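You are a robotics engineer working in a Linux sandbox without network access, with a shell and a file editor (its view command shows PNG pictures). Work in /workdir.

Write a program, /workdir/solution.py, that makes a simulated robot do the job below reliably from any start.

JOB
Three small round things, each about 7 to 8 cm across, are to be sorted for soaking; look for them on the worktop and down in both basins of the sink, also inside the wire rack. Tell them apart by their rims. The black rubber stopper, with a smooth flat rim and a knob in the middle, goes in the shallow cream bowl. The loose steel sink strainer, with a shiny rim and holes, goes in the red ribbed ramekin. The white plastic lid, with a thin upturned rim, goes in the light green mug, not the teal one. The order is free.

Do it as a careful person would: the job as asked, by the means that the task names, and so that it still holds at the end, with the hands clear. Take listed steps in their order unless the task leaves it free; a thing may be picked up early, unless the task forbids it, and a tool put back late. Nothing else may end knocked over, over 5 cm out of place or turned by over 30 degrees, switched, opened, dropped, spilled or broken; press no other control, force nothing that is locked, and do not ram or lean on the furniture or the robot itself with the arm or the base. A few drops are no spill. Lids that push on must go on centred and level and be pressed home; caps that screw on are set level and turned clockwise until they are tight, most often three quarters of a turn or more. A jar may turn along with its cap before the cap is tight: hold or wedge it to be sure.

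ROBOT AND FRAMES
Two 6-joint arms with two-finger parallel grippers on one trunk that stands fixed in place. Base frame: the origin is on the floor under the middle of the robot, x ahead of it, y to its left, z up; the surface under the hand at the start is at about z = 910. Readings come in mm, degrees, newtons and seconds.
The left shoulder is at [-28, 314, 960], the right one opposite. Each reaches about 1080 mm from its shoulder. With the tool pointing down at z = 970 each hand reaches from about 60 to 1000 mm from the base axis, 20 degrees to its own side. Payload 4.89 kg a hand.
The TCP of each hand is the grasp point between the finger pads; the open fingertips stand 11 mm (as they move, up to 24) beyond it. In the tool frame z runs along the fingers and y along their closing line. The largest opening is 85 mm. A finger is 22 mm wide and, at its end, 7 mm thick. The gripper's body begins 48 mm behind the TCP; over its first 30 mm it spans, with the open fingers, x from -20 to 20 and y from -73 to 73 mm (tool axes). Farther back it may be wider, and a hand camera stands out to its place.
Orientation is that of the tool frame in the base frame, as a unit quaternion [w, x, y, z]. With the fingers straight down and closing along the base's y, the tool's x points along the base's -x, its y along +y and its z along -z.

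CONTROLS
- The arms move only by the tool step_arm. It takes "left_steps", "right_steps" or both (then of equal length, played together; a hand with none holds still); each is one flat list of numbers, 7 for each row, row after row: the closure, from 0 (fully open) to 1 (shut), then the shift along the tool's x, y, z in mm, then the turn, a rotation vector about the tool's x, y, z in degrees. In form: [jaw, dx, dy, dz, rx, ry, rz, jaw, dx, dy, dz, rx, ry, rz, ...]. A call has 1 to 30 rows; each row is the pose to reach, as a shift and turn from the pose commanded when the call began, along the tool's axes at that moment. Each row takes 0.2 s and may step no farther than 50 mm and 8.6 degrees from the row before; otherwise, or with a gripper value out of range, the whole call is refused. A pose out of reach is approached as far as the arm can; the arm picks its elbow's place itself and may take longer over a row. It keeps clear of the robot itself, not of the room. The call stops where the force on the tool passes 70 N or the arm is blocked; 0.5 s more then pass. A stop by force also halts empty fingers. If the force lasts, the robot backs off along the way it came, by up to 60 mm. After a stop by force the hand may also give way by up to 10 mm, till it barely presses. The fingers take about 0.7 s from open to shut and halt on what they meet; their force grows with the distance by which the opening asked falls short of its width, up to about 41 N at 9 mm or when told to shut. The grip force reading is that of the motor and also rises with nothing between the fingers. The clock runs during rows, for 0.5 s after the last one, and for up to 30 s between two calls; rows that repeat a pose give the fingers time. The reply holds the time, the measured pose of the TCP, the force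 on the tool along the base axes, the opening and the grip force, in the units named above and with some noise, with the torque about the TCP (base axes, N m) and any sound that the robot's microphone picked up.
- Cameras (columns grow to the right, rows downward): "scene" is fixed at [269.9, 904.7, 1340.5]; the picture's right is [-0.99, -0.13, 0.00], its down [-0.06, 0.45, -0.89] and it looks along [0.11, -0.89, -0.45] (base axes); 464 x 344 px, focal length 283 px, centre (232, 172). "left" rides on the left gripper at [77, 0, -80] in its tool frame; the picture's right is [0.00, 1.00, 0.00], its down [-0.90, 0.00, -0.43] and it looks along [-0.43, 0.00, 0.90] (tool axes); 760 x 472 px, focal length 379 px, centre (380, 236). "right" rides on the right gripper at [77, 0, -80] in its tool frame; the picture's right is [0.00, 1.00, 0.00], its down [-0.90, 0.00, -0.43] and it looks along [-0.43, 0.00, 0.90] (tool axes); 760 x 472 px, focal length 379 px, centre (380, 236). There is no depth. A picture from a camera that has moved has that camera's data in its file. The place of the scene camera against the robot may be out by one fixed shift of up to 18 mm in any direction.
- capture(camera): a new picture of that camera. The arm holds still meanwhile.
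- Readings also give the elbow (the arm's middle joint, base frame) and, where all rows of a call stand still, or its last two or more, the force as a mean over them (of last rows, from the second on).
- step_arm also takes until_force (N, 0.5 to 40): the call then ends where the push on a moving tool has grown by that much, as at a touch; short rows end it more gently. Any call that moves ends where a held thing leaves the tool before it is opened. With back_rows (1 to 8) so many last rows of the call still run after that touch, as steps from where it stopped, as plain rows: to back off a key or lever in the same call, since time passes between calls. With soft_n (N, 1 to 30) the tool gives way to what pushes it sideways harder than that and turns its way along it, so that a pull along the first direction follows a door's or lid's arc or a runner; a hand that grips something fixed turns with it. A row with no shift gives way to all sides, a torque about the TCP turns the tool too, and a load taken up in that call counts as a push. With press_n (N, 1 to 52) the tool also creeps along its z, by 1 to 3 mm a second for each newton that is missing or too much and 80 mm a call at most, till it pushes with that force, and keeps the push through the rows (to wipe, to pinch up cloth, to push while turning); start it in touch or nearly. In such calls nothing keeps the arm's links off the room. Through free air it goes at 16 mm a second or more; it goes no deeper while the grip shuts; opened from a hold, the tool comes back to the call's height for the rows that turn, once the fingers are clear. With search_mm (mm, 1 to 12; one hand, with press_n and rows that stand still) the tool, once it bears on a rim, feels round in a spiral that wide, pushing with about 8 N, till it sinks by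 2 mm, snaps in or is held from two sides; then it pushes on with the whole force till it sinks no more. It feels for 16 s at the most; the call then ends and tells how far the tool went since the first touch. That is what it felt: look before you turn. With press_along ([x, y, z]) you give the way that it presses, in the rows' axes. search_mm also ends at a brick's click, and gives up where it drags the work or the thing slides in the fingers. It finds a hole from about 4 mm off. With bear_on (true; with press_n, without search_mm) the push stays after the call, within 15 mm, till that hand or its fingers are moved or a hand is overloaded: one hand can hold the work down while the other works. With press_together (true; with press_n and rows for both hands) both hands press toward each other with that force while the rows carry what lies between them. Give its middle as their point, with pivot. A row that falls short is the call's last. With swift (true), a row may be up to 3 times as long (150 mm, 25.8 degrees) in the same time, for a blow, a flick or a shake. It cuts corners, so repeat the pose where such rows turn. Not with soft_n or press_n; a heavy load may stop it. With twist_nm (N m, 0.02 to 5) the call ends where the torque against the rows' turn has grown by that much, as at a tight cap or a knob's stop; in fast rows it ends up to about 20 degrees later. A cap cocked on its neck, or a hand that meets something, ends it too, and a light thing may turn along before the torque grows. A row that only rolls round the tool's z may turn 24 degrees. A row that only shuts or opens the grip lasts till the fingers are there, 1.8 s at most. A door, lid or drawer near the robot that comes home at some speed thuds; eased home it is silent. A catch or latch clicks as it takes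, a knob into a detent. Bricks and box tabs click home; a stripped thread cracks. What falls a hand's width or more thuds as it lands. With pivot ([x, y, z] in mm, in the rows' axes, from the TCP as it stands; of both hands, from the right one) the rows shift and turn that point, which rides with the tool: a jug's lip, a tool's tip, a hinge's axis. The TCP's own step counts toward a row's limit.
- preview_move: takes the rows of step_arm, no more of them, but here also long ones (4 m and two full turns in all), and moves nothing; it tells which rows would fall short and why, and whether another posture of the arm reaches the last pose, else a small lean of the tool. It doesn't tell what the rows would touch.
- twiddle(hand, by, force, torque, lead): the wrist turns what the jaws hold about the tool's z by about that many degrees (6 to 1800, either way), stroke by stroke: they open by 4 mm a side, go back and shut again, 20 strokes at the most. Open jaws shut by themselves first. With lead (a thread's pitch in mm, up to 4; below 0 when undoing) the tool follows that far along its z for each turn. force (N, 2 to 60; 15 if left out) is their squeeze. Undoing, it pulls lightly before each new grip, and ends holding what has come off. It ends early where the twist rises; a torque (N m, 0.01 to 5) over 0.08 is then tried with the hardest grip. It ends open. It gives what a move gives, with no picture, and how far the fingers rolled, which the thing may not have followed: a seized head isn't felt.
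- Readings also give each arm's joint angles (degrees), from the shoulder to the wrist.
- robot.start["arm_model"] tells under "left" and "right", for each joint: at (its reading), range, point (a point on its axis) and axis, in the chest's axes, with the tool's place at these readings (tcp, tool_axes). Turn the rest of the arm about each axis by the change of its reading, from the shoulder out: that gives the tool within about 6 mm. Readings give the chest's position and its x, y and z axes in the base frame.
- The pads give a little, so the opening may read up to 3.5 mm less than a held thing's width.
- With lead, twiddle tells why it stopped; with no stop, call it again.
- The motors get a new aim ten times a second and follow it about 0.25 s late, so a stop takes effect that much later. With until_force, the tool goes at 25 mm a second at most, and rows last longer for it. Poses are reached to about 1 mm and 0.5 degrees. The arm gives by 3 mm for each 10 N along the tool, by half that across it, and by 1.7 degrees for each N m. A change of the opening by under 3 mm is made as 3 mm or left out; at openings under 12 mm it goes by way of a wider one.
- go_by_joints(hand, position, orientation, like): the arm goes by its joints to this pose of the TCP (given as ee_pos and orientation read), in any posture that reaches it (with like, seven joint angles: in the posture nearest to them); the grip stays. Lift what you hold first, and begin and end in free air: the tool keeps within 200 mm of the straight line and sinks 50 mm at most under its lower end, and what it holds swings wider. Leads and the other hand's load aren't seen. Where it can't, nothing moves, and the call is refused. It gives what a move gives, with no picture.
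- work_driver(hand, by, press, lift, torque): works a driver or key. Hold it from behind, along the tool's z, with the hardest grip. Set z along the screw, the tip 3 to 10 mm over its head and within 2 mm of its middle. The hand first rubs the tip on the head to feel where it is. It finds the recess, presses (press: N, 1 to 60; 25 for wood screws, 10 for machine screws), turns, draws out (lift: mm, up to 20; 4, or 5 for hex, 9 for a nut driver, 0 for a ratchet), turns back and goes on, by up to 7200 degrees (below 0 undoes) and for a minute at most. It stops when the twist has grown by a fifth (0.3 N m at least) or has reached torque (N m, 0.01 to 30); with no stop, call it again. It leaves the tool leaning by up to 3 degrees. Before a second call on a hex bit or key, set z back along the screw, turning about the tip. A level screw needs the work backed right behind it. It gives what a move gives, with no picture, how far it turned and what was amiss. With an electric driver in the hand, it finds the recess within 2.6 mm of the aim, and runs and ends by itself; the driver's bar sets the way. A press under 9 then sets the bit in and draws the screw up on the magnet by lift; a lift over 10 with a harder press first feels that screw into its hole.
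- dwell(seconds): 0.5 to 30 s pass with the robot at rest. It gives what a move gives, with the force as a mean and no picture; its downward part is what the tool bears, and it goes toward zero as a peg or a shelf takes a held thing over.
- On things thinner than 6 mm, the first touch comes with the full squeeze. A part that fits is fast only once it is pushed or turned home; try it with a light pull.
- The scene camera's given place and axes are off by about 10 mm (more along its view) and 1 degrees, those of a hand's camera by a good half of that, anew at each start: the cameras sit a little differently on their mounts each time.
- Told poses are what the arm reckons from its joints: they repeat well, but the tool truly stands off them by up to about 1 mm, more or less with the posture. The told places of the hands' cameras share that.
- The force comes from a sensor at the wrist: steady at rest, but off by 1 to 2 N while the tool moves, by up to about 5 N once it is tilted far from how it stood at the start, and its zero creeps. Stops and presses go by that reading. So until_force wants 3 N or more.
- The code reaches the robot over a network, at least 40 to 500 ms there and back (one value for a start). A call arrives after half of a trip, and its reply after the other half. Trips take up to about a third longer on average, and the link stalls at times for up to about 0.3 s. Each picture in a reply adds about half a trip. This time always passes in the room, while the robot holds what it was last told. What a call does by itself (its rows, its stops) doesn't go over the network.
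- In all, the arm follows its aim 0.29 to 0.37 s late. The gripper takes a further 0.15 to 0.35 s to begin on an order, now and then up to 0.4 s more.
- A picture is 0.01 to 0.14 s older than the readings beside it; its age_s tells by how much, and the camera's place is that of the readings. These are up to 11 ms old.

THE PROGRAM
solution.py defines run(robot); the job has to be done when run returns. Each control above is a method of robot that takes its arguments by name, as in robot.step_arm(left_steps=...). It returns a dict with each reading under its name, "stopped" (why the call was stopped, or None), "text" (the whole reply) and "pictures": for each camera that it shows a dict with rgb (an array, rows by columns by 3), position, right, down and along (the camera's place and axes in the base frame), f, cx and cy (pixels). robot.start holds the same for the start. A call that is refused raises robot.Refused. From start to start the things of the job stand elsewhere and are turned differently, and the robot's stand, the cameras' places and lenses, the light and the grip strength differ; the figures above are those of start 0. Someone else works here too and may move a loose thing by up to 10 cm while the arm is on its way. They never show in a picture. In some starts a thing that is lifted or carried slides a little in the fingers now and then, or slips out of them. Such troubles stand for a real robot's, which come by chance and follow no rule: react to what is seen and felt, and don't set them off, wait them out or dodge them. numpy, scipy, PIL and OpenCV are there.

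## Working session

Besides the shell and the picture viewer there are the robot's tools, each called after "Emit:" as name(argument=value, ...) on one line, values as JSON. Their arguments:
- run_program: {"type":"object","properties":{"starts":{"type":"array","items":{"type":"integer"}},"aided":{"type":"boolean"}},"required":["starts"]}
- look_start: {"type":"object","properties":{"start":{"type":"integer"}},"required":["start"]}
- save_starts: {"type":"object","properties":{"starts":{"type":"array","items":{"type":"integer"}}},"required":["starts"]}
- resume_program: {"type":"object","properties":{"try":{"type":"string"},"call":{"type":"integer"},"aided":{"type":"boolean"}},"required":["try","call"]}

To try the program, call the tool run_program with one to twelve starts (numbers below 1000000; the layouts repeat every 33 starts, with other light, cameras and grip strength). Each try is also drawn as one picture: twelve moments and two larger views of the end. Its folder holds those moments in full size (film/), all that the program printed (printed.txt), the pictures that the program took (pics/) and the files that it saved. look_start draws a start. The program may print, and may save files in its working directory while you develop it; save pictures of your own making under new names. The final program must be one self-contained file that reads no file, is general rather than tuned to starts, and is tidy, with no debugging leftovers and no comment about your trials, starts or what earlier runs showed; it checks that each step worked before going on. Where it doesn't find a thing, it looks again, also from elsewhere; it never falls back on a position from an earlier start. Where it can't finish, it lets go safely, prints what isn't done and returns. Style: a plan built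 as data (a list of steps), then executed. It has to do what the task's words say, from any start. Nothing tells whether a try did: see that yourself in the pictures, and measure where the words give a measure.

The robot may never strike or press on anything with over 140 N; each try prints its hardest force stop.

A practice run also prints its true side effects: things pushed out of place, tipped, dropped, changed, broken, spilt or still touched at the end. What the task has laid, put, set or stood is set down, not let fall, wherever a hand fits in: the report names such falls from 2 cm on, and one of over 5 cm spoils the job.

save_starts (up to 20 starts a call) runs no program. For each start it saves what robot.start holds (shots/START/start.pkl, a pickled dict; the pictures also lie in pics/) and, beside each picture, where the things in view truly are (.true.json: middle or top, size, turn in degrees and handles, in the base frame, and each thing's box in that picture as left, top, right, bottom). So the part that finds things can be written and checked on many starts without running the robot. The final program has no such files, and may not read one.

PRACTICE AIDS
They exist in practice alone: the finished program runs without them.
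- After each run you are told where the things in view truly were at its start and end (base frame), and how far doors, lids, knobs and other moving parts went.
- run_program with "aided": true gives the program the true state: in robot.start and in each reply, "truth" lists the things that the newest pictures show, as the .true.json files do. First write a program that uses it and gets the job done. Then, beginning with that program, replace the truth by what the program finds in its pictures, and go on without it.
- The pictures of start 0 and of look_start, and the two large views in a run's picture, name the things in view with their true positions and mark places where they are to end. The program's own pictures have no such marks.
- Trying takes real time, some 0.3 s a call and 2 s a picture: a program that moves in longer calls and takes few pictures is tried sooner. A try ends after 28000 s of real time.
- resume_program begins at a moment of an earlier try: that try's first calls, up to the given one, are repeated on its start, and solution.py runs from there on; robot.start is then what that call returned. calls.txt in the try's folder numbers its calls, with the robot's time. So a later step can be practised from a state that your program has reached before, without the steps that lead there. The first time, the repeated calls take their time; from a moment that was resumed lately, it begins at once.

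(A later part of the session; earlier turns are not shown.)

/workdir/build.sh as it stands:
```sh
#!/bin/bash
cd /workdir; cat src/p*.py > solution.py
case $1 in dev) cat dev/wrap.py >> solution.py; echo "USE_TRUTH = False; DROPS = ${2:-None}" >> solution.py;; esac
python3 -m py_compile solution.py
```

Emit:
run_program(starts=[8000,8002,8003,8032,8022,8025,8019,8020,8028,8031,8007,8011], aided=true)

```text
start 8000: the program ran to its end; ended at 571 s after 172 calls; force stops 0; side effects: none; picture: runs/042_start8000/film.png
truly, at the start (base frame, mm): sink stopper middle [829.0, 388.0, 650.0], turned 31.0 degrees; cream bowl middle [800.0, -271.0, 932.0], turned -90.0 degrees; sink strainer middle [887.0, -77.0, 671.0], turned -90.0 degrees; ramekin middle [552.0, -517.0, 933.0], turned -178.0 degrees; plastic lid middle [557.0, -234.0, 915.0], turned 105.0 degrees; green mug middle [994.0, -398.0, 955.0], turned -25.0 degrees
truly, at the end (base frame, mm): sink stopper middle [801.0, -274.0, 929.0], turned 62.0 degrees; cream bowl middle [800.0, -271.0, 932.0], turned -90.0 degrees; sink strainer middle [553.0, -518.0, 951.0], turned -141.0 degrees; ramekin middle [552.0, -517.0, 933.0], turned -179.0 degrees; green mug middle [994.0, -398.0, 955.0], turned -25.0 degrees
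truly, parts that move: dishwasher power button slides from 0 (shut) to 2 (open) mm: -0 at the start, -0 to -0 on the way, -0 at the end; dishwasher program dial turns from 0 (shut) to 240 (open) degrees: 0 at the start, 0 to 0 on the way, 0 at the end; tap lever turns from 0 (shut) to 30 (open) degrees: -0 at the start, -0 to -0 on the way, -0 at the end; temperature collar turns from 0 (shut) to 90 (open) degrees: -0 at the start, -0 to -0 on the way, -0 at the end; tap spout turns from 0 (shut) to 60 (open) degrees: 0 at the start, 0 to 0 on the way, 0 at the end; soap pump slides from 0 (shut) to 13 (open) mm: -0 at the start, -0 to -0 on the way, -0 at the end; disposer button slides from 0 (shut) to 5 (open) mm: -0 at the start, -0 to -0 on the way, -0 at the end; grinding plate turns from 0 (shut) to 360 (open) degrees: 0 at the start, 0 to 0 on the way, 0 at the end
the fingers missed the plastic lid
the plastic lid slipped out of the fingers
the sink stopper slipped out of the fingers
the sink stopper has turned over
[(True, 2.1, 180), (True, 1.5, 180), (True, 1.5, 180), (True, 1.8, 2)]

start 8002: the program ran to its end; ended at 301 s after 94 calls; force stops 0; side effects: none; picture: runs/042_start8002/film.png
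truly, at the start (base frame, mm): sink stopper middle [313.0, 964.0, 650.0], turned 33.0 degrees; cream bowl middle [826.0, 349.0, 932.0], turned 54.0 degrees; sink strainer middle [646.0, 609.0, 671.0], turned -45.0 degrees; ramekin middle [743.0, 92.0, 933.0], turned -54.0 degrees; plastic lid middle [624.0, 188.0, 915.0], turned -117.0 degrees; green mug middle [900.0, 46.0, 955.0], turned 68.0 degrees; tap spout middle [525.0, 932.0, 1233.0], turned to 0.0 degrees (shut 0.0, open 60.0); tap lever middle [678.0, 917.0, 1109.0], turned to -0.0 degrees (shut 0.0, open 30.0); temperature collar middle [675.0, 936.0, 1097.0], turned to -0.0 degrees (shut 0.0, open 90.0)
truly, at the end (base frame, mm): cream bowl middle [826.0, 349.0, 932.0], turned 54.0 degrees; sink strainer middle [741.0, 95.0, 950.0], turned -91.0 degrees; ramekin middle [743.0, 92.0, 933.0], turned -54.0 degrees; plastic lid middle [892.0, 30.0, 922.0], turned -111.0 degrees; green mug middle [900.0, 47.0, 955.0], turned 68.0 degrees
truly, parts that move: tap spout turns from 0 (shut) to 60 (open) degrees: 0 at the start, 0 to 0 on the way, 0 at the end; tap lever turns from 0 (shut) to 30 (open) degrees: -0 at the start, -0 to -0 on the way, -0 at the end; temperature collar turns from 0 (shut) to 90 (open) degrees: -0 at the start, -0 to -0 on the way, -0 at the end; soap pump slides from 0 (shut) to 13 (open) mm: -0 at the start, -0 to -0 on the way, -0 at the end; grinding plate turns from 0 (shut) to 360 (open) degrees: 0 at the start, 0 to 0 on the way, 0 at the end
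[(True, 3.0, 0), (True, 1.3, 0), (True, 1.6, 6)]

start 8003: the program ran to its end; ended at 415 s after 108 calls; force stops 0; side effects: none; picture: runs/042_start8003/film.png
truly, at the start (base frame, mm): sink stopper middle [828.0, 832.0, 650.0], turned 75.0 degrees; cream bowl middle [700.0, 28.0, 932.0], turned -90.0 degrees; sink strainer middle [788.0, 223.0, 671.0], turned -90.0 degrees; ramekin middle [559.0, -181.0, 933.0], turned -75.0 degrees; plastic lid middle [481.0, 251.0, 915.0], turned -14.0 degrees; green mug middle [923.0, -149.0, 955.0], turned 11.0 degrees
truly, at the end (base frame, mm): sink stopper middle [702.0, 29.0, 929.0], turned 12.0 degrees; cream bowl middle [700.0, 28.0, 932.0], turned -90.0 degrees; sink strainer middle [560.0, -184.0, 951.0], turned -137.0 degrees; ramekin middle [559.0, -181.0, 933.0], turned -75.0 degrees; green mug middle [923.0, -149.0, 955.0], turned 11.0 degrees
truly, parts that move: disposer button slides from 0 (shut) to 5 (open) mm: -0 at the start, -0 to -0 on the way, -0 at the end; tap lever turns from 0 (shut) to 30 (open) degrees: -0 at the start, -0 to -0 on the way, -0 at the end; tap spout turns from 0 (shut) to 60 (open) degrees: 0 at the start, 0 to 0 on the way, 0 at the end; soap pump slides from 0 (shut) to 13 (open) mm: -0 at the start, -0 to -0 on the way, -0 at the end; grinding plate turns from 0 (shut) to 360 (open) degrees: 0 at the start, 0 to 0 on the way, 0 at the end
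the fingers missed the sink stopper
[(True, 2.0, 0), (True, 1.6, 0), (True, 2.2, 5)]

start 8032: the program ran to its end; ended at 400 s after 105 calls; force stops 0; side effects: none; picture: runs/042_start8032/film.png
truly, at the start (base frame, mm): sink stopper middle [312.0, 952.0, 650.0], turned -147.0 degrees; cream bowl middle [747.0, 159.0, 932.0], turned -128.0 degrees; sink strainer middle [646.0, 609.0, 671.0], turned -45.0 degrees; ramekin middle [1001.0, -24.0, 933.0], turned 1.0 degrees; plastic lid middle [862.0, 49.0, 915.0], turned -141.0 degrees; green mug middle [1045.0, 211.0, 955.0], turned -53.0 degrees
truly, at the end (base frame, mm): sink stopper middle [746.0, 158.0, 929.0], turned 123.0 degrees; cream bowl middle [747.0, 159.0, 932.0], turned -128.0 degrees; sink strainer middle [1002.0, -23.0, 951.0], turned -106.0 degrees; ramekin middle [1001.0, -24.0, 933.0], turned 1.0 degrees; green mug middle [1045.0, 211.0, 955.0], turned -53.0 degrees
truly, parts that move: dishwasher program dial turns from 0 (shut) to 240 (open) degrees: 0 at the start, 0 to 0 on the way, 0 at the end; temperature collar turns from 0 (shut) to 90 (open) degrees: -0 at the start, -0 to -0 on the way, -0 at the end; tap spout turns from 0 (shut) to 60 (open) degrees: 0 at the start, 0 to 0 on the way, 0 at the end; soap pump slides from 0 (shut) to 13 (open) mm: -0 at the start, -0 to -0 on the way, -0 at the end; grinding plate turns from 0 (shut) to 360 (open) degrees: 0 at the start, 0 to 0 on the way, 0 at the end; left sink cupboard door turns from 0 (shut) to 108 (open) degrees: 0 at the start, 0 to 0 on the way, 0 at the end; right sink cupboard door turns from 0 (shut) to 108 (open) degrees: 0 at the start, 0 to 0 on the way, 0 at the end; disposer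 button slides from 0 (shut) to 5 (open) mm: -0 at the start, -0 to -0 on the way, -0 at the end
[(True, 3.0, 0), (True, 1.7, 0), (True, 1.8, 2)]

start 8022: the program ran to its end; ended at 334 s after 93 calls; force stops 0; side effects: none; picture: runs/042_start8022/film.png
truly, at the start (base frame, mm): sink stopper middle [517.0, 312.0, 650.0], turned -132.0 degrees; cream bowl middle [593.0, -470.0, 932.0], turned -90.0 degrees; sink strainer middle [637.0, -227.0, 671.0], turned -90.0 degrees; ramekin middle [316.0, -551.0, 933.0], turned -28.0 degrees; plastic lid middle [296.0, -363.0, 915.0], turned 120.0 degrees; green mug middle [856.0, -529.0, 955.0], turned 142.0 degrees; tap spout middle [780.0, 88.0, 1233.0], turned to 0.0 degrees (shut 0.0, open 60.0)
truly, at the end (base frame, mm): sink stopper middle [595.0, -471.0, 929.0], turned 178.0 degrees; cream bowl middle [593.0, -470.0, 932.0], turned -90.0 degrees; sink strainer middle [318.0, -551.0, 951.0], turned -150.0 degrees; ramekin middle [315.0, -553.0, 933.0], turned -27.0 degrees; green mug middle [856.0, -529.0, 955.0], turned 142.0 degrees
truly, parts that move: tap spout turns from 0 (shut) to 60 (open) degrees: 0 at the start, 0 to 0 on the way, 0 at the end; tap lever turns from 0 (shut) to 30 (open) degrees: -0 at the start, -0 to -0 on the way, -0 at the end; soap pump slides from 0 (shut) to 13 (open) mm: -0 at the start, -0 to -0 on the way, -0 at the end; disposer button slides from 0 (shut) to 5 (open) mm: -0 at the start, -0 to -0 on the way, -0 at the end; grinding plate turns from 0 (shut) to 360 (open) degrees: 0 at the start, 0 to 0 on the way, 0 at the end; left sink cupboard door turns from 0 (shut) to 108 (open) degrees: 0 at the start, 0 to 0 on the way,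 0 at the end; right sink cupboard door turns from 0 (shut) to 108 (open) degrees: 0 at the start, 0 to 0 on the way, 0 at the end
[(True, 2.4, 0), (True, 1.6, 0), (True, 2.2, 6)]

start 8025: the program ran to its end; ended at 461 s after 126 calls; force stops 0; side effects: none; picture: runs/042_start8025/film.png
truly, at the start (base frame, mm): sink stopper middle [958.0, 345.0, 650.0], turned 155.0 degrees; cream bowl middle [795.0, -487.0, 932.0], turned -10.0 degrees; sink strainer middle [837.0, -27.0, 671.0], turned -90.0 degrees; ramekin middle [568.0, -461.0, 933.0], turned -22.0 degrees; plastic lid middle [718.0, -174.0, 915.0], turned -170.0 degrees; green mug middle [880.0, -651.0, 955.0], turned -4.0 degrees
truly, at the end (base frame, mm): sink stopper middle [796.0, -488.0, 929.0], turned 107.0 degrees; cream bowl middle [795.0, -487.0, 932.0], turned -10.0 degrees; sink strainer middle [568.0, -464.0, 951.0], turned -90.0 degrees; ramekin middle [568.0, -462.0, 933.0], turned -22.0 degrees; green mug middle [880.0, -651.0, 955.0], turned -4.0 degrees
truly, parts that move: dishwasher program dial turns from 0 (shut) to 240 (open) degrees: 0 at the start, 0 to 0 on the way, 0 at the end; tap lever turns from 0 (shut) to 30 (open) degrees: -0 at the start, -0 to -0 on the way, -0 at the end; temperature collar turns from 0 (shut) to 90 (open) degrees: -0 at the start, -0 to -0 on the way, -0 at the end; tap spout turns from 0 (shut) to 60 (open) degrees: 0 at the start, 0 to 0 on the way, 0 at the end; soap pump slides from 0 (shut) to 13 (open) mm: -0 at the start, -0 to -0 on the way, -0 at the end; grinding plate turns from 0 (shut) to 360 (open) degrees: 0 at the start, 0 to 0 on the way, 0 at the end
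[(True, 1.9, 0), (True, 1.8, 0), (True, 2.2, 4)]

start 8019: the program ran to its end; ended at 365 s after 111 calls; force stops 0; side effects: none; picture: runs/042_start8019/film.png
truly, at the start (base frame, mm): sink stopper middle [512.0, 368.0, 650.0], turned -121.0 degrees; cream bowl middle [662.0, -295.0, 932.0], turned -148.0 degrees; sink strainer middle [637.0, -27.0, 671.0], turned -90.0 degrees; ramekin middle [352.0, -557.0, 933.0], turned -38.0 degrees; plastic lid middle [383.0, -438.0, 915.0], turned -111.0 degrees; green mug middle [623.0, -609.0, 955.0], turned 180.0 degrees; serving spoon middle [461.0, -55.0, 742.0], turned -128.0 degrees
truly, at the end (base frame, mm): sink stopper middle [661.0, -294.0, 929.0], turned -166.0 degrees; cream bowl middle [662.0, -295.0, 932.0], turned -148.0 degrees; sink strainer middle [352.0, -558.0, 951.0], turned -172.0 degrees; ramekin middle [352.0, -557.0, 933.0], turned -37.0 degrees; green mug middle [623.0, -609.0, 955.0], turned 180.0 degrees
truly, parts that move: tap lever turns from 0 (shut) to 30 (open) degrees: -0 at the start, -0 to -0 on the way, -0 at the end; temperature collar turns from 0 (shut) to 90 (open) degrees: -0 at the start, -0 to -0 on the way, -0 at the end; tap spout turns from 0 (shut) to 60 (open) degrees: 0 at the start, 0 to 0 on the way, 0 at the end; grinding plate turns from 0 (shut) to 360 (open) degrees: 0 at the start, 0 to 0 on the way, 0 at the end; disposer button slides from 0 (shut) to 5 (open) mm: -0 at the start, -0 to -0 on the way, -0 at the end
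the fingers missed the sink strainer
[(True, 1.5, 0), (True, 1.9, 0), (True, 2.2, 1)]

start 8020: the program ran to its end; ended at 370 s after 102 calls; force stops 0; side effects: none; picture: runs/042_start8020/film.png
truly, at the start (base frame, mm): sink stopper middle [901.0, 427.0, 650.0], turned -48.0 degrees; cream bowl middle [621.0, -220.0, 932.0], turned -90.0 degrees; sink strainer middle [787.0, 23.0, 671.0], turned -90.0 degrees; ramekin middle [471.0, -276.0, 933.0], turned -179.0 degrees; plastic lid middle [429.0, -377.0, 915.0], turned 89.0 degrees; green mug middle [589.0, -604.0, 955.0], turned -33.0 degrees
truly, at the end (base frame, mm): sink stopper middle [622.0, -221.0, 929.0], turned -93.0 degrees; cream bowl middle [621.0, -220.0, 932.0], turned -90.0 degrees; sink strainer middle [471.0, -277.0, 951.0], turned -90.0 degrees; ramekin middle [471.0, -276.0, 933.0], turned -179.0 degrees; plastic lid middle [574.0, -593.0, 922.0], turned 70.0 degrees; green mug middle [589.0, -604.0, 955.0], turned -33.0 degrees
truly, parts that move: dishwasher program dial turns from 0 (shut) to 240 (open) degrees: 0 at the start, 0 to 0 on the way, 0 at the end; tap lever turns from 0 (shut) to 30 (open) degrees: -0 at the start, -0 to -0 on the way, -0 at the end; tap spout turns from 0 (shut) to 60 (open) degrees: 0 at the start, 0 to 0 on the way, 0 at the end; grinding plate turns from 0 (shut) to 360 (open) degrees: 0 at the start, 0 to 0 on the way, 0 at the end; disposer button slides from 0 (shut) to 5 (open) mm: -0 at the start, -0 to -0 on the way, -0 at the end; right sink cupboard door turns from 0 (shut) to 108 (open) degrees: 0 at the start, 0 to 0 on the way, 0 at the end
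the fingers missed the plastic lid
[(True, 2.1, 0), (True, 1.6, 0), (True, 1.8, 1)]

start 8028: the program ran to its end; ended at 348 s after 94 calls; force stops 0; side effects: none; picture: runs/042_start8028/film.png
truly, at the start (base frame, mm): sink stopper middle [755.0, 848.0, 650.0], turned 104.0 degrees; cream bowl middle [819.0, -64.0, 932.0], turned -87.0 degrees; sink strainer middle [738.0, 273.0, 671.0], turned -90.0 degrees; ramekin middle [442.0, -199.0, 933.0], turned -162.0 degrees; plastic lid middle [382.0, 322.0, 915.0], turned 127.0 degrees; green mug middle [606.0, -64.0, 955.0], turned 171.0 degrees
truly, at the end (base frame, mm): sink stopper middle [820.0, -62.0, 929.0], turned 44.0 degrees; cream bowl middle [819.0, -64.0, 932.0], turned -87.0 degrees; sink strainer middle [443.0, -198.0, 951.0], turned -134.0 degrees; ramekin middle [443.0, -199.0, 933.0], turned -161.0 degrees; green mug middle [606.0, -64.0, 955.0], turned 171.0 degrees
truly, parts that move: disposer button slides from 0 (shut) to 5 (open) mm: -0 at the start, -0 to -0 on the way, -0 at the end; tap lever turns from 0 (shut) to 30 (open) degrees: -0 at the start, -0 to -0 on the way, -0 at the end; temperature collar turns from 0 (shut) to 90 (open) degrees: -0 at the start, -0 to -0 on the way, -0 at the end; tap spout turns from 0 (shut) to 60 (open) degrees: 0 at the start, 0 to 0 on the way, 0 at the end; soap pump slides from 0 (shut) to 13 (open) mm: -0 at the start, -0 to -0 on the way, -0 at the end; grinding plate turns from 0 (shut) to 360 (open) degrees: 0 at the start, 0 to 0 on the way, 0 at the end
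[(True, 2.0, 0), (True, 1.8, 0), (True, 1.9, 1)]

start 8031: the program ran to its end; ended at 386 s after 102 calls; force stops 0; side effects: none; picture: runs/042_start8031/film.png
truly, at the start (base frame, mm): sink stopper middle [578.0, 435.0, 650.0], turned 67.0 degrees; cream bowl middle [486.0, -170.0, 932.0], turned -90.0 degrees; sink strainer middle [637.0, 73.0, 671.0], turned -90.0 degrees; ramekin middle [331.0, -394.0, 933.0], turned 28.0 degrees; plastic lid middle [307.0, -171.0, 915.0], turned 44.0 degrees; green mug middle [606.0, -396.0, 955.0], turned -146.0 degrees; tap spout middle [780.0, 388.0, 1233.0], turned to 0.0 degrees (shut 0.0, open 60.0)
truly, at the end (base frame, mm): sink stopper middle [486.0, -169.0, 929.0], turned 6.0 degrees; cream bowl middle [486.0, -170.0, 932.0], turned -90.0 degrees; sink strainer middle [330.0, -393.0, 951.0], turned -137.0 degrees; ramekin middle [331.0, -394.0, 933.0], turned 28.0 degrees; plastic lid middle [622.0, -386.0, 922.0], turned 13.0 degrees; green mug middle [606.0, -396.0, 955.0], turned -146.0 degrees
truly, parts that move: tap spout turns from 0 (shut) to 60 (open) degrees: 0 at the start, 0 to 0 on the way, 0 at the end; tap lever turns from 0 (shut) to 30 (open) degrees: -0 at the start, -0 to -0 on the way, -0 at the end; temperature collar turns from 0 (shut) to 90 (open) degrees: -0 at the start, -0 to -0 on the way, -0 at the end; grinding plate turns from 0 (shut) to 360 (open) degrees: 0 at the start, 0 to 0 on the way, 0 at the end; left sink cupboard door turns from 0 (shut) to 108 (open) degrees: 0 at the start, 0 to 0 on the way, 0 at the end; right sink cupboard door turns from 0 (shut) to 108 (open) degrees: 0 at the start, 0 to 0 on the way, 0 at the end
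the plastic lid slipped out of the fingers
[(True, 1.2, 0), (True, 2.0, 0), (True, 2.2, 2)]

start 8007: the program ran to its end; ended at 360 s after 103 calls; force stops 0; side effects: none; picture: runs/042_start8007/film.png
truly, at the start (base frame, mm): sink stopper middle [900.0, 483.0, 650.0], turned 173.0 degrees; cream bowl middle [669.0, -273.0, 932.0], turned -86.0 degrees; sink strainer middle [787.0, -27.0, 671.0], turned -90.0 degrees; ramekin middle [604.0, -716.0, 933.0], turned -134.0 degrees; plastic lid middle [510.0, -347.0, 915.0], turned 122.0 degrees; green mug middle [699.0, -519.0, 955.0], turned -15.0 degrees; dishwasher program dial middle [433.0, -465.0, 777.0], turned to 0.0 degrees (shut 0.0, open 240.0)
truly, at the end (base frame, mm): sink stopper middle [670.0, -272.0, 929.0], turned 105.0 degrees; cream bowl middle [669.0, -273.0, 932.0], turned -86.0 degrees; sink strainer middle [604.0, -718.0, 951.0], turned -108.0 degrees; ramekin middle [603.0, -717.0, 933.0], turned -135.0 degrees; green mug middle [699.0, -519.0, 955.0], turned -15.0 degrees
truly, parts that move: dishwasher program dial turns from 0 (shut) to 240 (open) degrees: 0 at the start, 0 to 0 on the way, 0 at the end; tap lever turns from 0 (shut) to 30 (open) degrees: -0 at the start, -0 to -0 on the way, -0 at the end; temperature collar turns from 0 (shut) to 90 (open) degrees: -0 at the start, -0 to -0 on the way, -0 at the end; tap spout turns from 0 (shut) to 60 (open) degrees: 0 at the start, 0 to 0 on the way, 0 at the end; soap pump slides from 0 (shut) to 13 (open) mm: -0 at the start, -0 to -0 on the way, -0 at the end; grinding plate turns from 0 (shut) to 360 (open) degrees: 0 at the start, 0 to 0 on the way, 0 at the end; disposer button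 slides from 0 (shut) to 5 (open) mm: -0 at the start, -0 to -0 on the way, -0 at the end; right sink cupboard door turns from 0 (shut) to 108 (open) degrees: 0 at the start, 0 to 0 on the way, 0 at the end
[(True, 1.8, 0), (True, 1.9, 0), (True, 2.0, 2)]

start 8011: the program ran to its end; ended at 345 s after 101 calls; force stops 0; side effects: none; picture: runs/042_start8011/film.png
truly, at the start (base frame, mm): sink stopper middle [503.0, 345.0, 650.0], turned -146.0 degrees; cream bowl middle [618.0, -318.0, 932.0], turned 42.0 degrees; sink strainer middle [637.0, -27.0, 671.0], turned -90.0 degrees; ramekin middle [324.0, -524.0, 933.0], turned -93.0 degrees; plastic lid middle [334.0, -137.0, 915.0], turned 86.0 degrees; green mug middle [613.0, -536.0, 955.0], turned -80.0 degrees
truly, at the end (base frame, mm): sink stopper middle [618.0, -318.0, 929.0], turned -179.0 degrees; cream bowl middle [618.0, -318.0, 932.0], turned 41.0 degrees; sink strainer middle [323.0, -526.0, 951.0], turned -179.0 degrees; ramekin middle [324.0, -524.0, 933.0], turned -93.0 degrees; plastic lid middle [611.0, -517.0, 922.0], turned 48.0 degrees; green mug middle [613.0, -536.0, 955.0], turned -80.0 degrees
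truly, parts that move: tap lever turns from 0 (shut) to 30 (open) degrees: -0 at the start, -0 to -0 on the way, -0 at the end; tap spout turns from 0 (shut) to 60 (open) degrees: 0 at the start, 0 to 0 on the way, 0 at the end; grinding plate turns from 0 (shut) to 360 (open) degrees: 0 at the start, 0 to 0 on the way, 0 at the end
[(True, 1.6, 0), (True, 2.0, 0), (True, 2.1, 3)]
```

```bash
cd /workdir && ./build.sh; for d in runs/042*; do echo "== $d"; awk '/take \[.plastic lid/{on=1} on&&/in hand off|light green mug [0-9]|feel_towards|STOPPED|plastic lid [0-9]/{print} /put_in \[.light green/{on=0}' $d/trace.txt | cut -c1-170; done; echo; grep -A12 "STOPPED" runs/042_start8000/trace.txt | cut -c1-170 | head -70; grep -A12 "STOPPED" runs/042_start8031/trace.txt | cut -c1-170
```

```text
== runs/042_start8000
      pic 15 plastic lid 0.80 [ 574.6 -282.5  910. ] err [-0.4 -0.5  0. ] at [ -46. -498.  910.] tilt 0
      pic 16 plastic lid 1.41 [ 575.  -283.1  910. ] err [ 0.  -1.1  0. ] at [ -46. -498.  910.] tilt 0
[47 t175 cpu0] feel_towards [] right tcp [ 575.3 -282.7  930.3] lean 0 gap 80.4 F [-0.2, 0.3, 0.4] aim [ 575.  -283.1  930.1] -> False
   call 50 STOPPED stopped in row 19 (right hand): the held thing left the tool; the commanded pose is now the measured one 85.1 49.2
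      in hand off [ 0.7  1.  -0.4] tilt 165 model 14.8
      pic 20 light green mug 1.09 [ 978.5 -390.8  910. ] err [ 1.2 -0.7  0. ] at [ 356. -605.  910.] tilt 0
[66 t226 cpu0] feel_towards [] right tcp [ 973.4 -390.3 1015. ] lean 20 gap 61.6 F [-0.4, 0.7, 0.8] aim [ 973.7 -390.8 1009.2] -> True
== runs/042_start8002
      in hand off [ 0.3  1.5 -0.7] tilt 20 model 19.9
      pic 15 light green mug 1.06 [893.5  29.3 910. ] err [0.4 0.4 0. ] at [  30. -877.  910.] tilt 0
      in hand off [-0.6  0.9 -0.5] tilt 20 model 19.9
      pic 16 light green mug 1.03 [893.4  29.1 910. ] err [0.3 0.3 0. ] at [  30. -877.  910.] tilt 0
[46 t162 cpu0] feel_towards [] left tcp [ 888.    30.3 1014.8] lean 20 gap 61.2 F [-0.3, -2.2, 2.3] aim [ 888.3   30.5 1009.3] -> True
== runs/042_start8003
      in hand off [-0.6  0.1  3. ] tilt 10 model 9.8
      pic 16 light green mug 1.13 [ 906.6 -153.5  910. ] err [ 1.8 -0.9  0. ] at [ 383. -666.  910.] tilt 0
[45 t186 cpu0] feel_towards [] right tcp [ 904.4 -152.9 1014.9] lean 10 gap 61.2 F [-0.4, 0.3, -1.1] aim [ 904.4 -153.4 1008.3] -> True
== runs/042_start8007
      in hand off [ 0.7 -0.4 -1.3] tilt 1 model 0.2
      pic 15 light green mug 0.91 [ 683.2 -516.1  910. ] err [ 2.1 -1.8  0. ] at [ 159. -779.  910.] tilt 0
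[43 t161 cpu0] feel_towards [] right tcp [ 683.5 -516.6 1018.8] lean 0 gap 61.2 F [0.3, 0.1, 1.9] aim [ 683.8 -516.4 1006.6] -> True
== runs/042_start8011
      in hand off [-0.5  0.4  4.8] tilt 0 model 0.4
      pic 15 light green mug 0.98 [ 611. -519.  910.] err [ 1.3 -1.2  0. ] at [ 238. -782.  910.] tilt 0
[43 t166 cpu0] feel_towards [] right tcp [ 610.1 -518.4 1016.3] lean 0 gap 60.8 F [0.0, 0.4, -0.2] aim [ 611.3 -519.1 1006.6] -> True
== runs/042_start8019
      in hand off [-2.   0.6  4.4] tilt 0 model 0.0
      pic 15 light green mug 0.95 [ 642.  -610.3  910. ] err [ 0.5 -1.3  0. ] at [ 271. -873.  910.] tilt 0
[43 t159 cpu0] feel_towards [] right tcp [ 642.  -610.2 1017. ] lean 0 gap 60.8 F [-0.4, 0.5, -1.7] aim [ 642.3 -610.7 1006.7] -> True
== runs/042_start8020
      pic 15 plastic lid 0.70 [ 485.3 -442.1  910. ] err [ 0.3 -0.1  0. ] at [ -37. -756.  910.] tilt 0
      pic 16 plastic lid 1.25 [ 484.2 -441.4  910. ] err [-0.8  0.6  0. ] at [ -37. -756.  910.] tilt 0
[46 t180 cpu0] feel_towards [] right tcp [ 484.5 -441.2  929.7] lean 0 gap 80.4 F [-0.5, -0.4, 0.3] aim [ 484.2 -441.4  930.1] -> False
      in hand off [-0.9  0.3 -0.3] tilt 0 model 0.3
      pic 17 light green mug 0.90 [ 572.3 -596.9  910. ] err [-1.2 -3.   0. ] at [  52. -908.  910.] tilt 0
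[52 t194 cpu0] feel_towards [] right tcp [ 573.1 -596.7 1018.1] lean 0 gap 61.9 F [-0.4, -0.3, 1.4] aim [ 572.3 -596.9 1006.6] -> True
== runs/042_start8022
      in hand off [ 1.3 -1.8  2.3] tilt 0 model 0.4
      pic 15 light green mug 1.13 [ 872.1 -539.7  910. ] err [1.5 0.7 0. ] at [ 496. -607.  910.] tilt 0
      in hand off [ 0.9 -1.   2.3] tilt 0 model 0.2
      pic 16 light green mug 1.10 [ 872.2 -539.5  910. ] err [1.6 0.8 0. ] at [ 496. -607.  910.] tilt 0
[47 t180 cpu0] feel_towards [] right tcp [ 873.  -540.6 1016.6] lean 0 gap 60.8 F [-0.3, 0.2, 0.4] aim [ 873.  -539.8 1006.6] -> True
== runs/042_start8025
      in hand off [-1.6  0.2 -0.9] tilt 1 model 0.5
      pic 15 light green mug 1.01 [ 863.4 -651.2  910. ] err [ 1.9 -1.5 -0. ] at [ 290. -913.  910.] tilt 0
[42 t177 cpu0] feel_towards [] right tcp [ 863.1 -651.5 1019.1] lean 0 gap 61.7 F [-0.2, 0.2, 0.9] aim [ 863.2 -651.2 1006.6] -> True
== runs/042_start8028
      in hand off [-0.2  1.2 -0.1] tilt 1 model 0.4
      pic 15 light green mug 0.97 [626.2 -66.9 910. ] err [ 1.9 -0.1  0. ] at [ 151. -632.  910.] tilt 0
[41 t157 cpu0] feel_towards [] left tcp [ 626.   -67.6 1019.5] lean 0 gap 61.9 F [0.1, 0.0, 0.8] aim [ 626.3  -67.1 1006.6] -> True
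== runs/042_start8031
      pic 15 plastic lid 0.81 [ 322.  -220.1  910. ] err [ 1.  -2.1  0. ] at [ -52. -585.  910.] tilt 0
      pic 16 plastic lid 1.38 [ 322.2 -219.3  910. ] err [ 1.2 -1.3  0. ] at [ -52. -585.  910.] tilt 0
[44 t180 cpu0] feel_towards [] right tcp [ 322.2 -220.1  929.9] lean 0 gap 80.3 F [0.1, -1.1, 0.0] aim [ 322.2 -219.3  930.1] -> False
      in hand off [ 0.3  0.8 -0.7] tilt 0 model 0.4
      pic 17 light green mug 1.04 [ 623.9 -387.6  910. ] err [ 2.5 -1.9  0. ] at [ 249. -752.  910.] tilt 0
[50 t197 cpu0] feel_towards [] right tcp [ 624.  -387.2 1018.6] lean 0 gap 61.2 F [0.7, 0.0, 1.4] aim [ 623.6 -387.5 1006.6] -> True
== runs/042_start8032
      in hand off [-0.2  0.2 -0.3] tilt 31 model 30.8
      pic 15 light green mug 1.21 [1034.7  225.1  910. ] err [ 0.8 -0.7  0. ] at [ 268. -836.  910.] tilt 0
[43 t167 cpu0] feel_towards [] left tcp [1025.9  225.2 1014.5] lean 35 gap 61.9 F [0.0, -0.8, 1.2] aim [1025.7  225.1 1009.5] -> True

   call 50 STOPPED stopped in row 19 (right hand): the held thing left the tool; the commanded pose is now the measured one 85.1 49.2
[50 t184 cpu0] put_in ['light green mug'] right tcp [ 950.3 -411.2 1078.8] lean 19 gap 49.2 F [-0.5, 0.5, 0.0] -> raised
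the plastic lid slipped out of the fingers
      pic 17 plastic lid 0.91 [ 908.  -462.5  910. ] err [-1.  -0.5  0. ] at [ 288. -677.  910.] tilt 180
[53 t193 cpu1] look_for ['plastic lid']  -> True
      pic 18 light green mug 1.39 [ 976.9 -390.   910. ] err [-0.3  0.2  0. ] at [ 356. -605.  910.] tilt 0
[55 t196 cpu0] choose_leg ['plastic lid', 'light green mug']  -> ('right', None)
[56 t198 cpu0] set_gap [] right tcp [ 926.5 -405.8 1171.9] lean 16 gap 80.4 F [0.0, 0.8, 0.0] 
      pic 19 plastic lid 1.55 [ 908.7 -462.5  910. ] err [-0.3 -0.5  0. ] at [ 288. -677.  910.] tilt 180
[60 t213 cpu0] feel_towards [] right tcp [ 909.1 -463.   929.8] lean 0 gap 80.4 F [0.2, 0.7, 0.0] aim [ 908.7 -462.5  930.1] -> False
[61 t215 cpu0] set_gap [] right tcp [ 909.1 -463.   930.2] lean 0 gap 61.6 F [0.1, 0.9, 1.1] 
[62 t218 cpu0] take ['plastic lid'] right tcp [ 909.2 -462.9 1019.8] lean 0 gap 61.6 F [0.2, 0.9, 0.2] 
      in hand off [ 0.7  1.  -0.4] tilt 165 model 14.8
--
   call 82 STOPPED stopped in row 15 (left hand): the held thing left the tool; the commanded pose is now the measured one 18.1 80.4
[82 t280 cpu1] put_in ['cream bowl'] left tcp [ 720.5  318.7 1003.7] lean 13 gap 18.1 F [-0.4, 0.2, -0.3] -> raised
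the sink stopper slipped out of the fingers
[86 t288 cpu1] look_for ['sink stopper']  -> False
      pic 25 cream bowl 1.34 [ 800.3 -271.   910. ] err [0.3 0.  0. ] at [ 179. -486.  910.] tilt 0
      inside sink stopper 0.44 truth False
      pic 26 cream bowl 1.32 [ 800.2 -271.2  910. ] err [ 0.2 -0.2  0. ] at [ 179. -486.  910.] tilt 0
      inside sink stopper 0.44 truth False
      pic 27 cream bowl 1.33 [ 800.2 -271.1  910. ] err [ 0.2 -0.1  0. ] at [ 179. -486.  910.] tilt 0
      inside sink stopper 0.45 truth False
[93 t309 cpu1] lies_in ['sink stopper', 'cream bowl']  -> False
[98 t325 cpu1] look_for ['sink stopper']  -> False
[100 t328 cpu0] look_for ['sink stopper']  -> False
```

```bash
cd /workdir && ./build.sh && wc -l solution.py src/*.py && awk 'length>112' solution.py | head && cat src/p6_job.py
```

```text
  1653 solution.py
   497 src/p1_model.py
   196 src/p2_view.py
   325 src/p3_detect.py
   198 src/p4_grip.py
    95 src/p5_body.py
   342 src/p6_job.py
  3306 total
# ---------------------------------------------------------------- the job

class Sorter(Body):
    """Carries out the steps of the plan."""

    def __init__(self, robot):
        super().__init__(robot)
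        self.survey_views = []
        self.last_seen = {}     # thing or dish -> where it was before it went missing
        self.hints = []         # (score, thing or dish, foot) of what looked somewhat like it
        self.sorted = {}        # thing -> the dish in which it has been seen

    # -- getting to know the room

    def find_sink(self):
        """Place the sink roughly from the first pictures."""
        pictures = self.robot.start["pictures"]
        self.room.set_sink(spot_sink([View(pictures[name], self.arms.get(name)) for name in pictures]))

    def take_views(self, arm, sights):
        for target, distance, slant, spin in sights:
            try:
                yield self.look_at(arm, self.room.to_base(target), distance, slant, spin)
            except NoWay as trouble:
                print(trouble)

    def calibrate(self, hand, sights):
        """Find how a hand's camera sits on its mount, and how it shows the worktop's colour."""
        arm, views = self.arms[hand], []
        self.make_way_for(arm)
        for view in self.take_views(arm, sights):
            views.append(view)
            if len(views) >= 4 and fit_mount(arm, views, self.room):
                break
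        else:
            print(f"the {hand} camera's views do not agree well")
        if views:
            arm.white = worktop_colour(views, self.room)
        self.survey_views += views

    def place_sink(self, margin):
        """Place the sink anew from all the views so far."""
        self.room.set_sink(fit_sink(self.survey_views, self.room.sink))
        self.room.margin = margin

    def survey(self, hand, sights):
        arm = self.arms[hand]
        self.make_way_for(arm)
        self.survey_views += self.take_views(arm, sights)

    def map_room(self, items):
        """Note where the survey shows the things and dishes, and what else fills the rack."""
        for item in items:
            self.spot(item, self.survey_views)
        in_rack = [foot for foot in self.room.places.values() if foot[2] == RACK_FLOOR]
        self.room.rack_load = carve_rack(self.survey_views, self.room, in_rack)

    def spot(self, item, views, near=None, within=0):
        """Note the item's place if one of the views shows it."""
        score, foot = max((detect(item, view, self.room, near, within) for view in views),
                          key=lambda found: found[0], default=(0, None))
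        if score >= SIGNS[item].least:
            self.room.places[item] = foot
        elif score >= 0.5 * SIGNS[item].least:
            self.hints.append((score, item, foot))
        return score >= SIGNS[item].least

    def arms_by_nearness(self, point):
        return sorted(self.arms.values(), key=lambda arm: norm(arm.base - point))

    def look_for(self, item, sights, rank=0):
        """Look through the sights with the nearer arm (rank 0) or the other, till the item shows."""
        for sight in sights:
            if isinstance(item, Thing) or sight[0][2] == WORKTOP:
                arm = self.arms_by_nearness(self.room.to_base(sight[0]))[rank]
                self.make_way_for(arm)
                if self.spot(item, self.take_views(arm, [sight])):
                    return True
        return False

    def sights_round(self, place):
        below = (*self.room.to_sink(place)[:2], self.room.zone_floor(place))
        return [(below, 380, (0, 0), None), (below, 330, (0.2, -0.3), None)]

    def hinted_sights(self, item):
        """Close sights of the places that looked most like the item."""
        for _ in range(3):
            hints = [hint for hint in self.hints if hint[1] is item]
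            if hints:
                foot = max(hints, key=lambda hint: hint[0])[2]
                yield (*self.room.to_sink(foot)[:2], self.room.zone_floor(foot)), 210, (0, 0), None
                self.hints = [hint for hint in self.hints if hint[1] is not item or norm(hint[2] - foot) > 30]

    def search(self, item):
        """Look for a thing or dish: round where it last was, then everywhere, with either arm."""
        nearby = self.sights_round(self.last_seen[item]) if item in self.last_seen else []
        middle = (nearby + SEARCH_SIGHTS)[0][0]
        everywhere = sorted(SEARCH_SIGHTS, key=lambda sight: norm(np.subtract(sight[0], middle)))
        for rank, sights in itertools.product((0, 1), (nearby, everywhere[:4], everywhere[4:])):
            if self.look_for(item, sights, rank) or self.look_for(item, self.hinted_sights(item)):
                return
        raise Hopeless(f"the {item.name} is nowhere to be seen")

    def look_again(self, arm, item, within=125):
        """Measure an item's place anew from where the hand is; tell how far off it was."""
        before, view = self.room.places[item], self.look(arm)
        confirmed = norm(before - self.last_seen.get(item, np.inf * np.ones(3))) < 5    # by another view
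        seen = self.spot(item, [view], before, within)
        if is_turned_over(item, view, self.room):
            raise Hopeless(f"the {item.name} has turned over")
        if not (seen or confirmed):
            raise Lost(item, before, "is not where it was")
        return norm(self.room.places[item] - before)

    # -- choosing the way

    def seat_in(self, dish):
        return self.room.places[dish] + dish.seat_z * UP

    def bare_spots(self, thing):
        """Free places on the worktop, the roomiest first."""
        local = level_grid((WORKTOP_FRONT + 60, 340), (-1050, 600), WORKTOP, 30).reshape(-1, 3)
        spots = self.room.to_base(local)
        space = np.minimum(worktop_inset(local), 130)
        for item, foot in self.room.places.items():
            if item is not thing:
                space = np.minimum(space, norm(spots - foot) - item.radius - item.handle - 25)
        for i in np.argsort(0.05 * norm(spots - self.room.places[thing]) - space):
            if space[i] > thing.radius + 15 and is_bare(spots[i], self.survey_views):
                yield spots[i]

    def choose_leg(self, thing, dish):
        """The arm that takes the thing next, and a spot to leave it on if the dish is too far."""
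        room, foot, seat = self.room.without(thing, arms=True), self.room.places[thing], self.seat_in(dish)

        def best_arm(start, end, narrow):
            costs = [plan_grip(arm, room, thing, start, end, narrow).cost for arm in self.arms.values()]
            return min(costs), list(self.arms.values())[int(np.argmin(costs))]

        cost, arm = best_arm(foot, seat, dish.narrow)
        legs, tried = [(cost, arm, None)], []
        for spot in self.bare_spots(thing):
            if len(tried) > 20 or min(leg[0] for leg in legs) < 70 + 8 * len(tried):
                break
            if all(norm(spot - other) > 80 for other in tried + [foot]):
                tried.append(spot)
                first, arm = best_arm(foot, spot, False)
                if first < np.inf:
                    legs.append((max(first, best_arm(spot, seat, dish.narrow)[0]) + 30, arm, spot))
        cost, arm, spot = min(legs, key=lambda leg: leg[0])
        if cost == np.inf:
            raise Lost(thing, foot, "cannot be reached where it seems to be")
        return arm, spot

    # -- handling

    def take(self, arm, thing, seat, narrow):
        """Grip and lift a thing in a way that lets it be put on the seat."""
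        self.set_gap(arm, thing.opening)
        room, axes, shift = self.room.without(thing), None, np.inf
        for _ in range(6):
            reach = plan_grip(arm, room, thing, self.room.places[thing], seat, narrow, axes)
            if reach.cost == np.inf:
                raise Trouble(f"the {arm.name} hand cannot get at the {thing.name}")
            if shift < 3 and np.allclose(axes, reach.axes):
                break
            axes = reach.axes
            self.go_to(arm, reach.tcp + reach.way_out, axes)
            shift = self.look_again(arm, thing)
        else:
            raise Trouble(f"the {thing.name} shows at a new place each time")
        aside = self.room.way_from_under(thing)
        self.feel_towards(arm, reach.tcp, axes)
        if norm(reach.tcp - arm.tcp) < 12:
            self.set_gap(arm, thing.squeeze)
            if thing.squeeze + 3 < arm.gap < thing.width + 6:
                middle = (self.room.places.pop(thing) + thing.grip_z * UP - arm.tcp) @ arm.axes
                arm.hold = Hold(thing, middle * [1, 0, 1] - thing.grip_z * arm.axes[2], arm.axes.T)
        if not arm.hold:
            arm.misses.append((reach.tcp, axes))
            self.set_gap(arm, thing.opening)
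        elif aside.any():
            self.feel_towards(arm, arm.tcp + aside + 3 * UP)
        lift = least_lift(arm, room, reach.way_out) if arm.hold else reach.way_out
        stopped = self.go_straight(arm, arm.tcp + lift, None, 12.0)
        if not arm.hold:
            raise Trouble(f"the fingers missed the {thing.name}")
        if stopped:
            raise Trouble(f"the {thing.name} is caught ({stopped})")

    def let_go(self, arm, reach, leeway=28, narrow=False):
        """Lower the held thing to the touch and open the fingers, if the touch comes where it should."""
        thing = arm.hold.thing
        touched = self.feel_towards(arm, reach.tcp - 14 * UP, reach.axes, 3.5)
        if touched and arm.tcp[2] < reach.tcp[2] + leeway:
            if narrow:
                self.go_straight(arm, np.maximum(arm.tcp + UP, reach.tcp * UP + arm.tcp * (1 - UP)))
            arm.hold = None
            self.set_gap(arm, thing.opening)
        self.go_straight(arm, reach.tcp + reach.way_out, None, 15.0)
        return arm.hold is None

    def put_down(self, arm, spot):
        thing = arm.hold.thing
        reach = plan_release(arm, self.room, spot, False)
        self.go_to(arm, reach.tcp + reach.way_out, reach.axes)
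        if not self.let_go(arm, reach):
            raise NoWay(f"something is in the way of the {thing.name}")
        self.room.places[thing] = spot

    def put_in(self, arm, dish):
        """Look at the dish past the held thing until its place is sure, then put the thing in."""
        thing, shift = arm.hold.thing, np.inf
        for _ in range(8):
            reach = plan_release(arm, self.room, self.seat_in(dish), dish.narrow)
            if shift < 3:
                self.go_to(arm, reach.tcp + reach.way_out, reach.axes)
                if self.let_go(arm, reach, dish.leeway, dish.narrow):
                    self.last_seen.pop(thing, None)
                    return
            aside = (0 if dish.narrow else -40) * reach.axes[:, 0]
            self.go_to(arm, reach.tcp + reach.way_out + aside, reach.axes)
            shift = self.look_again(arm, dish)
        raise Trouble(f"the {thing.name} does not settle in the {dish.name}")

    def free_hand(self, arm):
        """Set whatever the hand holds down on the worktop."""
        thing = arm.hold.thing
        self.room.places[thing] = arm.tcp
        spots = list(itertools.islice(self.bare_spots(thing), 60))[::4]
        del self.room.places[thing]
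        for spot in spots:
            try:
                return self.put_down(arm, spot)
            except NoWay:
                continue
        raise Trouble(f"there is no place for the {thing.name}")

    def views_into(self, dish):
        """Views of a dish from above, then from other sides; each measures its place anew."""
        for slant in ((0, 0), (0.15, 0.15), (0.15, -0.15)):
            arm = self.arms_by_nearness(self.room.places[dish])[0]
            self.make_way_for(arm)
            view = self.look_at(arm, self.room.places[dish] + dish.height * UP, 270, slant)
            if not self.spot(dish, [view], self.room.places[dish], 125):
                raise Lost(dish, self.room.places[dish], "is not where it was")
            yield view

    def lies_in(self, thing, dish):
        return any(inside_contrast(thing, dish, view, self.room) >= 1 for view in self.views_into(dish))

    def mind_handle(self, thing):
        """If the thing lies close beside the mug, see on which side the handle is."""
        places, self.room.handle_way = self.room.places, None
        if MUG in places and norm(places[MUG] - places[thing]) < MUG.radius + MUG.handle + thing.radius + 15:
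            ways = (spot_handle(view, self.room) for view in self.views_into(MUG))
            self.room.handle_way = next((way for way in ways if way is not None), None)

    def sort(self, thing, dish):
        """Bring a thing into its dish, whichever way up it has fallen, and see that it lies there."""
        forms = [thing, TURNED_OVER[thing], thing] if thing in TURNED_OVER else [thing]
        for form, following in zip(forms, forms[1:] + [None]):
            try:
                self.persist(form, dish)
                self.last_seen.pop(thing, None)
                self.sorted[thing] = dish
                return
            except Hopeless as trouble:
                place = self.room.places.pop(form, self.last_seen.get(form))
                if following is None or place is None or isinstance(trouble, Blocked):
                    raise
                print(trouble)
                self.last_seen[following] = place

    def persist(self, thing, dish):
        """Try again and again, whatever happens on the way."""
        for _ in range(ATTEMPTS):
            try:
                if self.advance(thing, dish):
                    return
            except Lost as lost:
                print(lost)
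                self.room.places.pop(lost.item, None)
                self.last_seen[lost.item] = lost.place
            except Hopeless:
                raise
            except Trouble as trouble:
                print(trouble)
        raise Hopeless(f"the {thing.name} would not go in")

    def advance(self, thing, dish):
        """Take the thing one leg further from whatever state it is in; True once it is in."""
        carrier = next((arm for arm in self.arms.values() if arm.hold), None)
        if dish not in self.room.places:
            self.search(dish)
            if carrier and carrier.hold.thing is thing:
                self.make_way_for(carrier)
                self.put_in(carrier, dish)
        if carrier and carrier.hold:
            self.free_hand(carrier)
        if thing not in self.room.places:
            astray = thing in self.last_seen
            if not (astray and self.look_for(thing, self.sights_round(self.last_seen[thing]))):
                if self.lies_in(thing, dish):
                    return True
                self.last_seen.setdefault(thing, self.room.places[dish])
                self.search(thing)
        self.mind_handle(thing)
        arm, spot = self.choose_leg(thing, dish)
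        self.make_way_for(arm)
        if spot is None:
            self.take(arm, thing, self.seat_in(dish), dish.narrow)
            self.put_in(arm, dish)
        else:
            self.take(arm, thing, spot, False)
            self.put_down(arm, spot)
        return False

    def review(self):
        """Look into every dish once more, and put right what is no longer so."""
        for thing, dish in list(self.sorted.items()):
            del self.sorted[thing]
            self.sort(thing, dish)

    def clear_hands(self):
        for arm in self.arms.values():
            if arm.hold:
                self.free_hand(arm)
            self.park(arm)


def run(robot):
    sorter = Sorter(robot)
    for step, arguments in PLAN:
        try:
            getattr(sorter, step)(**arguments)
        except (Trouble, robot.Refused) as trouble:
            print(f"{step}: {trouble}")
    for step, arguments in PLAN:
        if step == "sort":
            done = "is in" if arguments["thing"] in sorter.sorted else "is NOT in"
            print(f"the {arguments['thing'].name} {done} the {arguments['dish'].name}")
```

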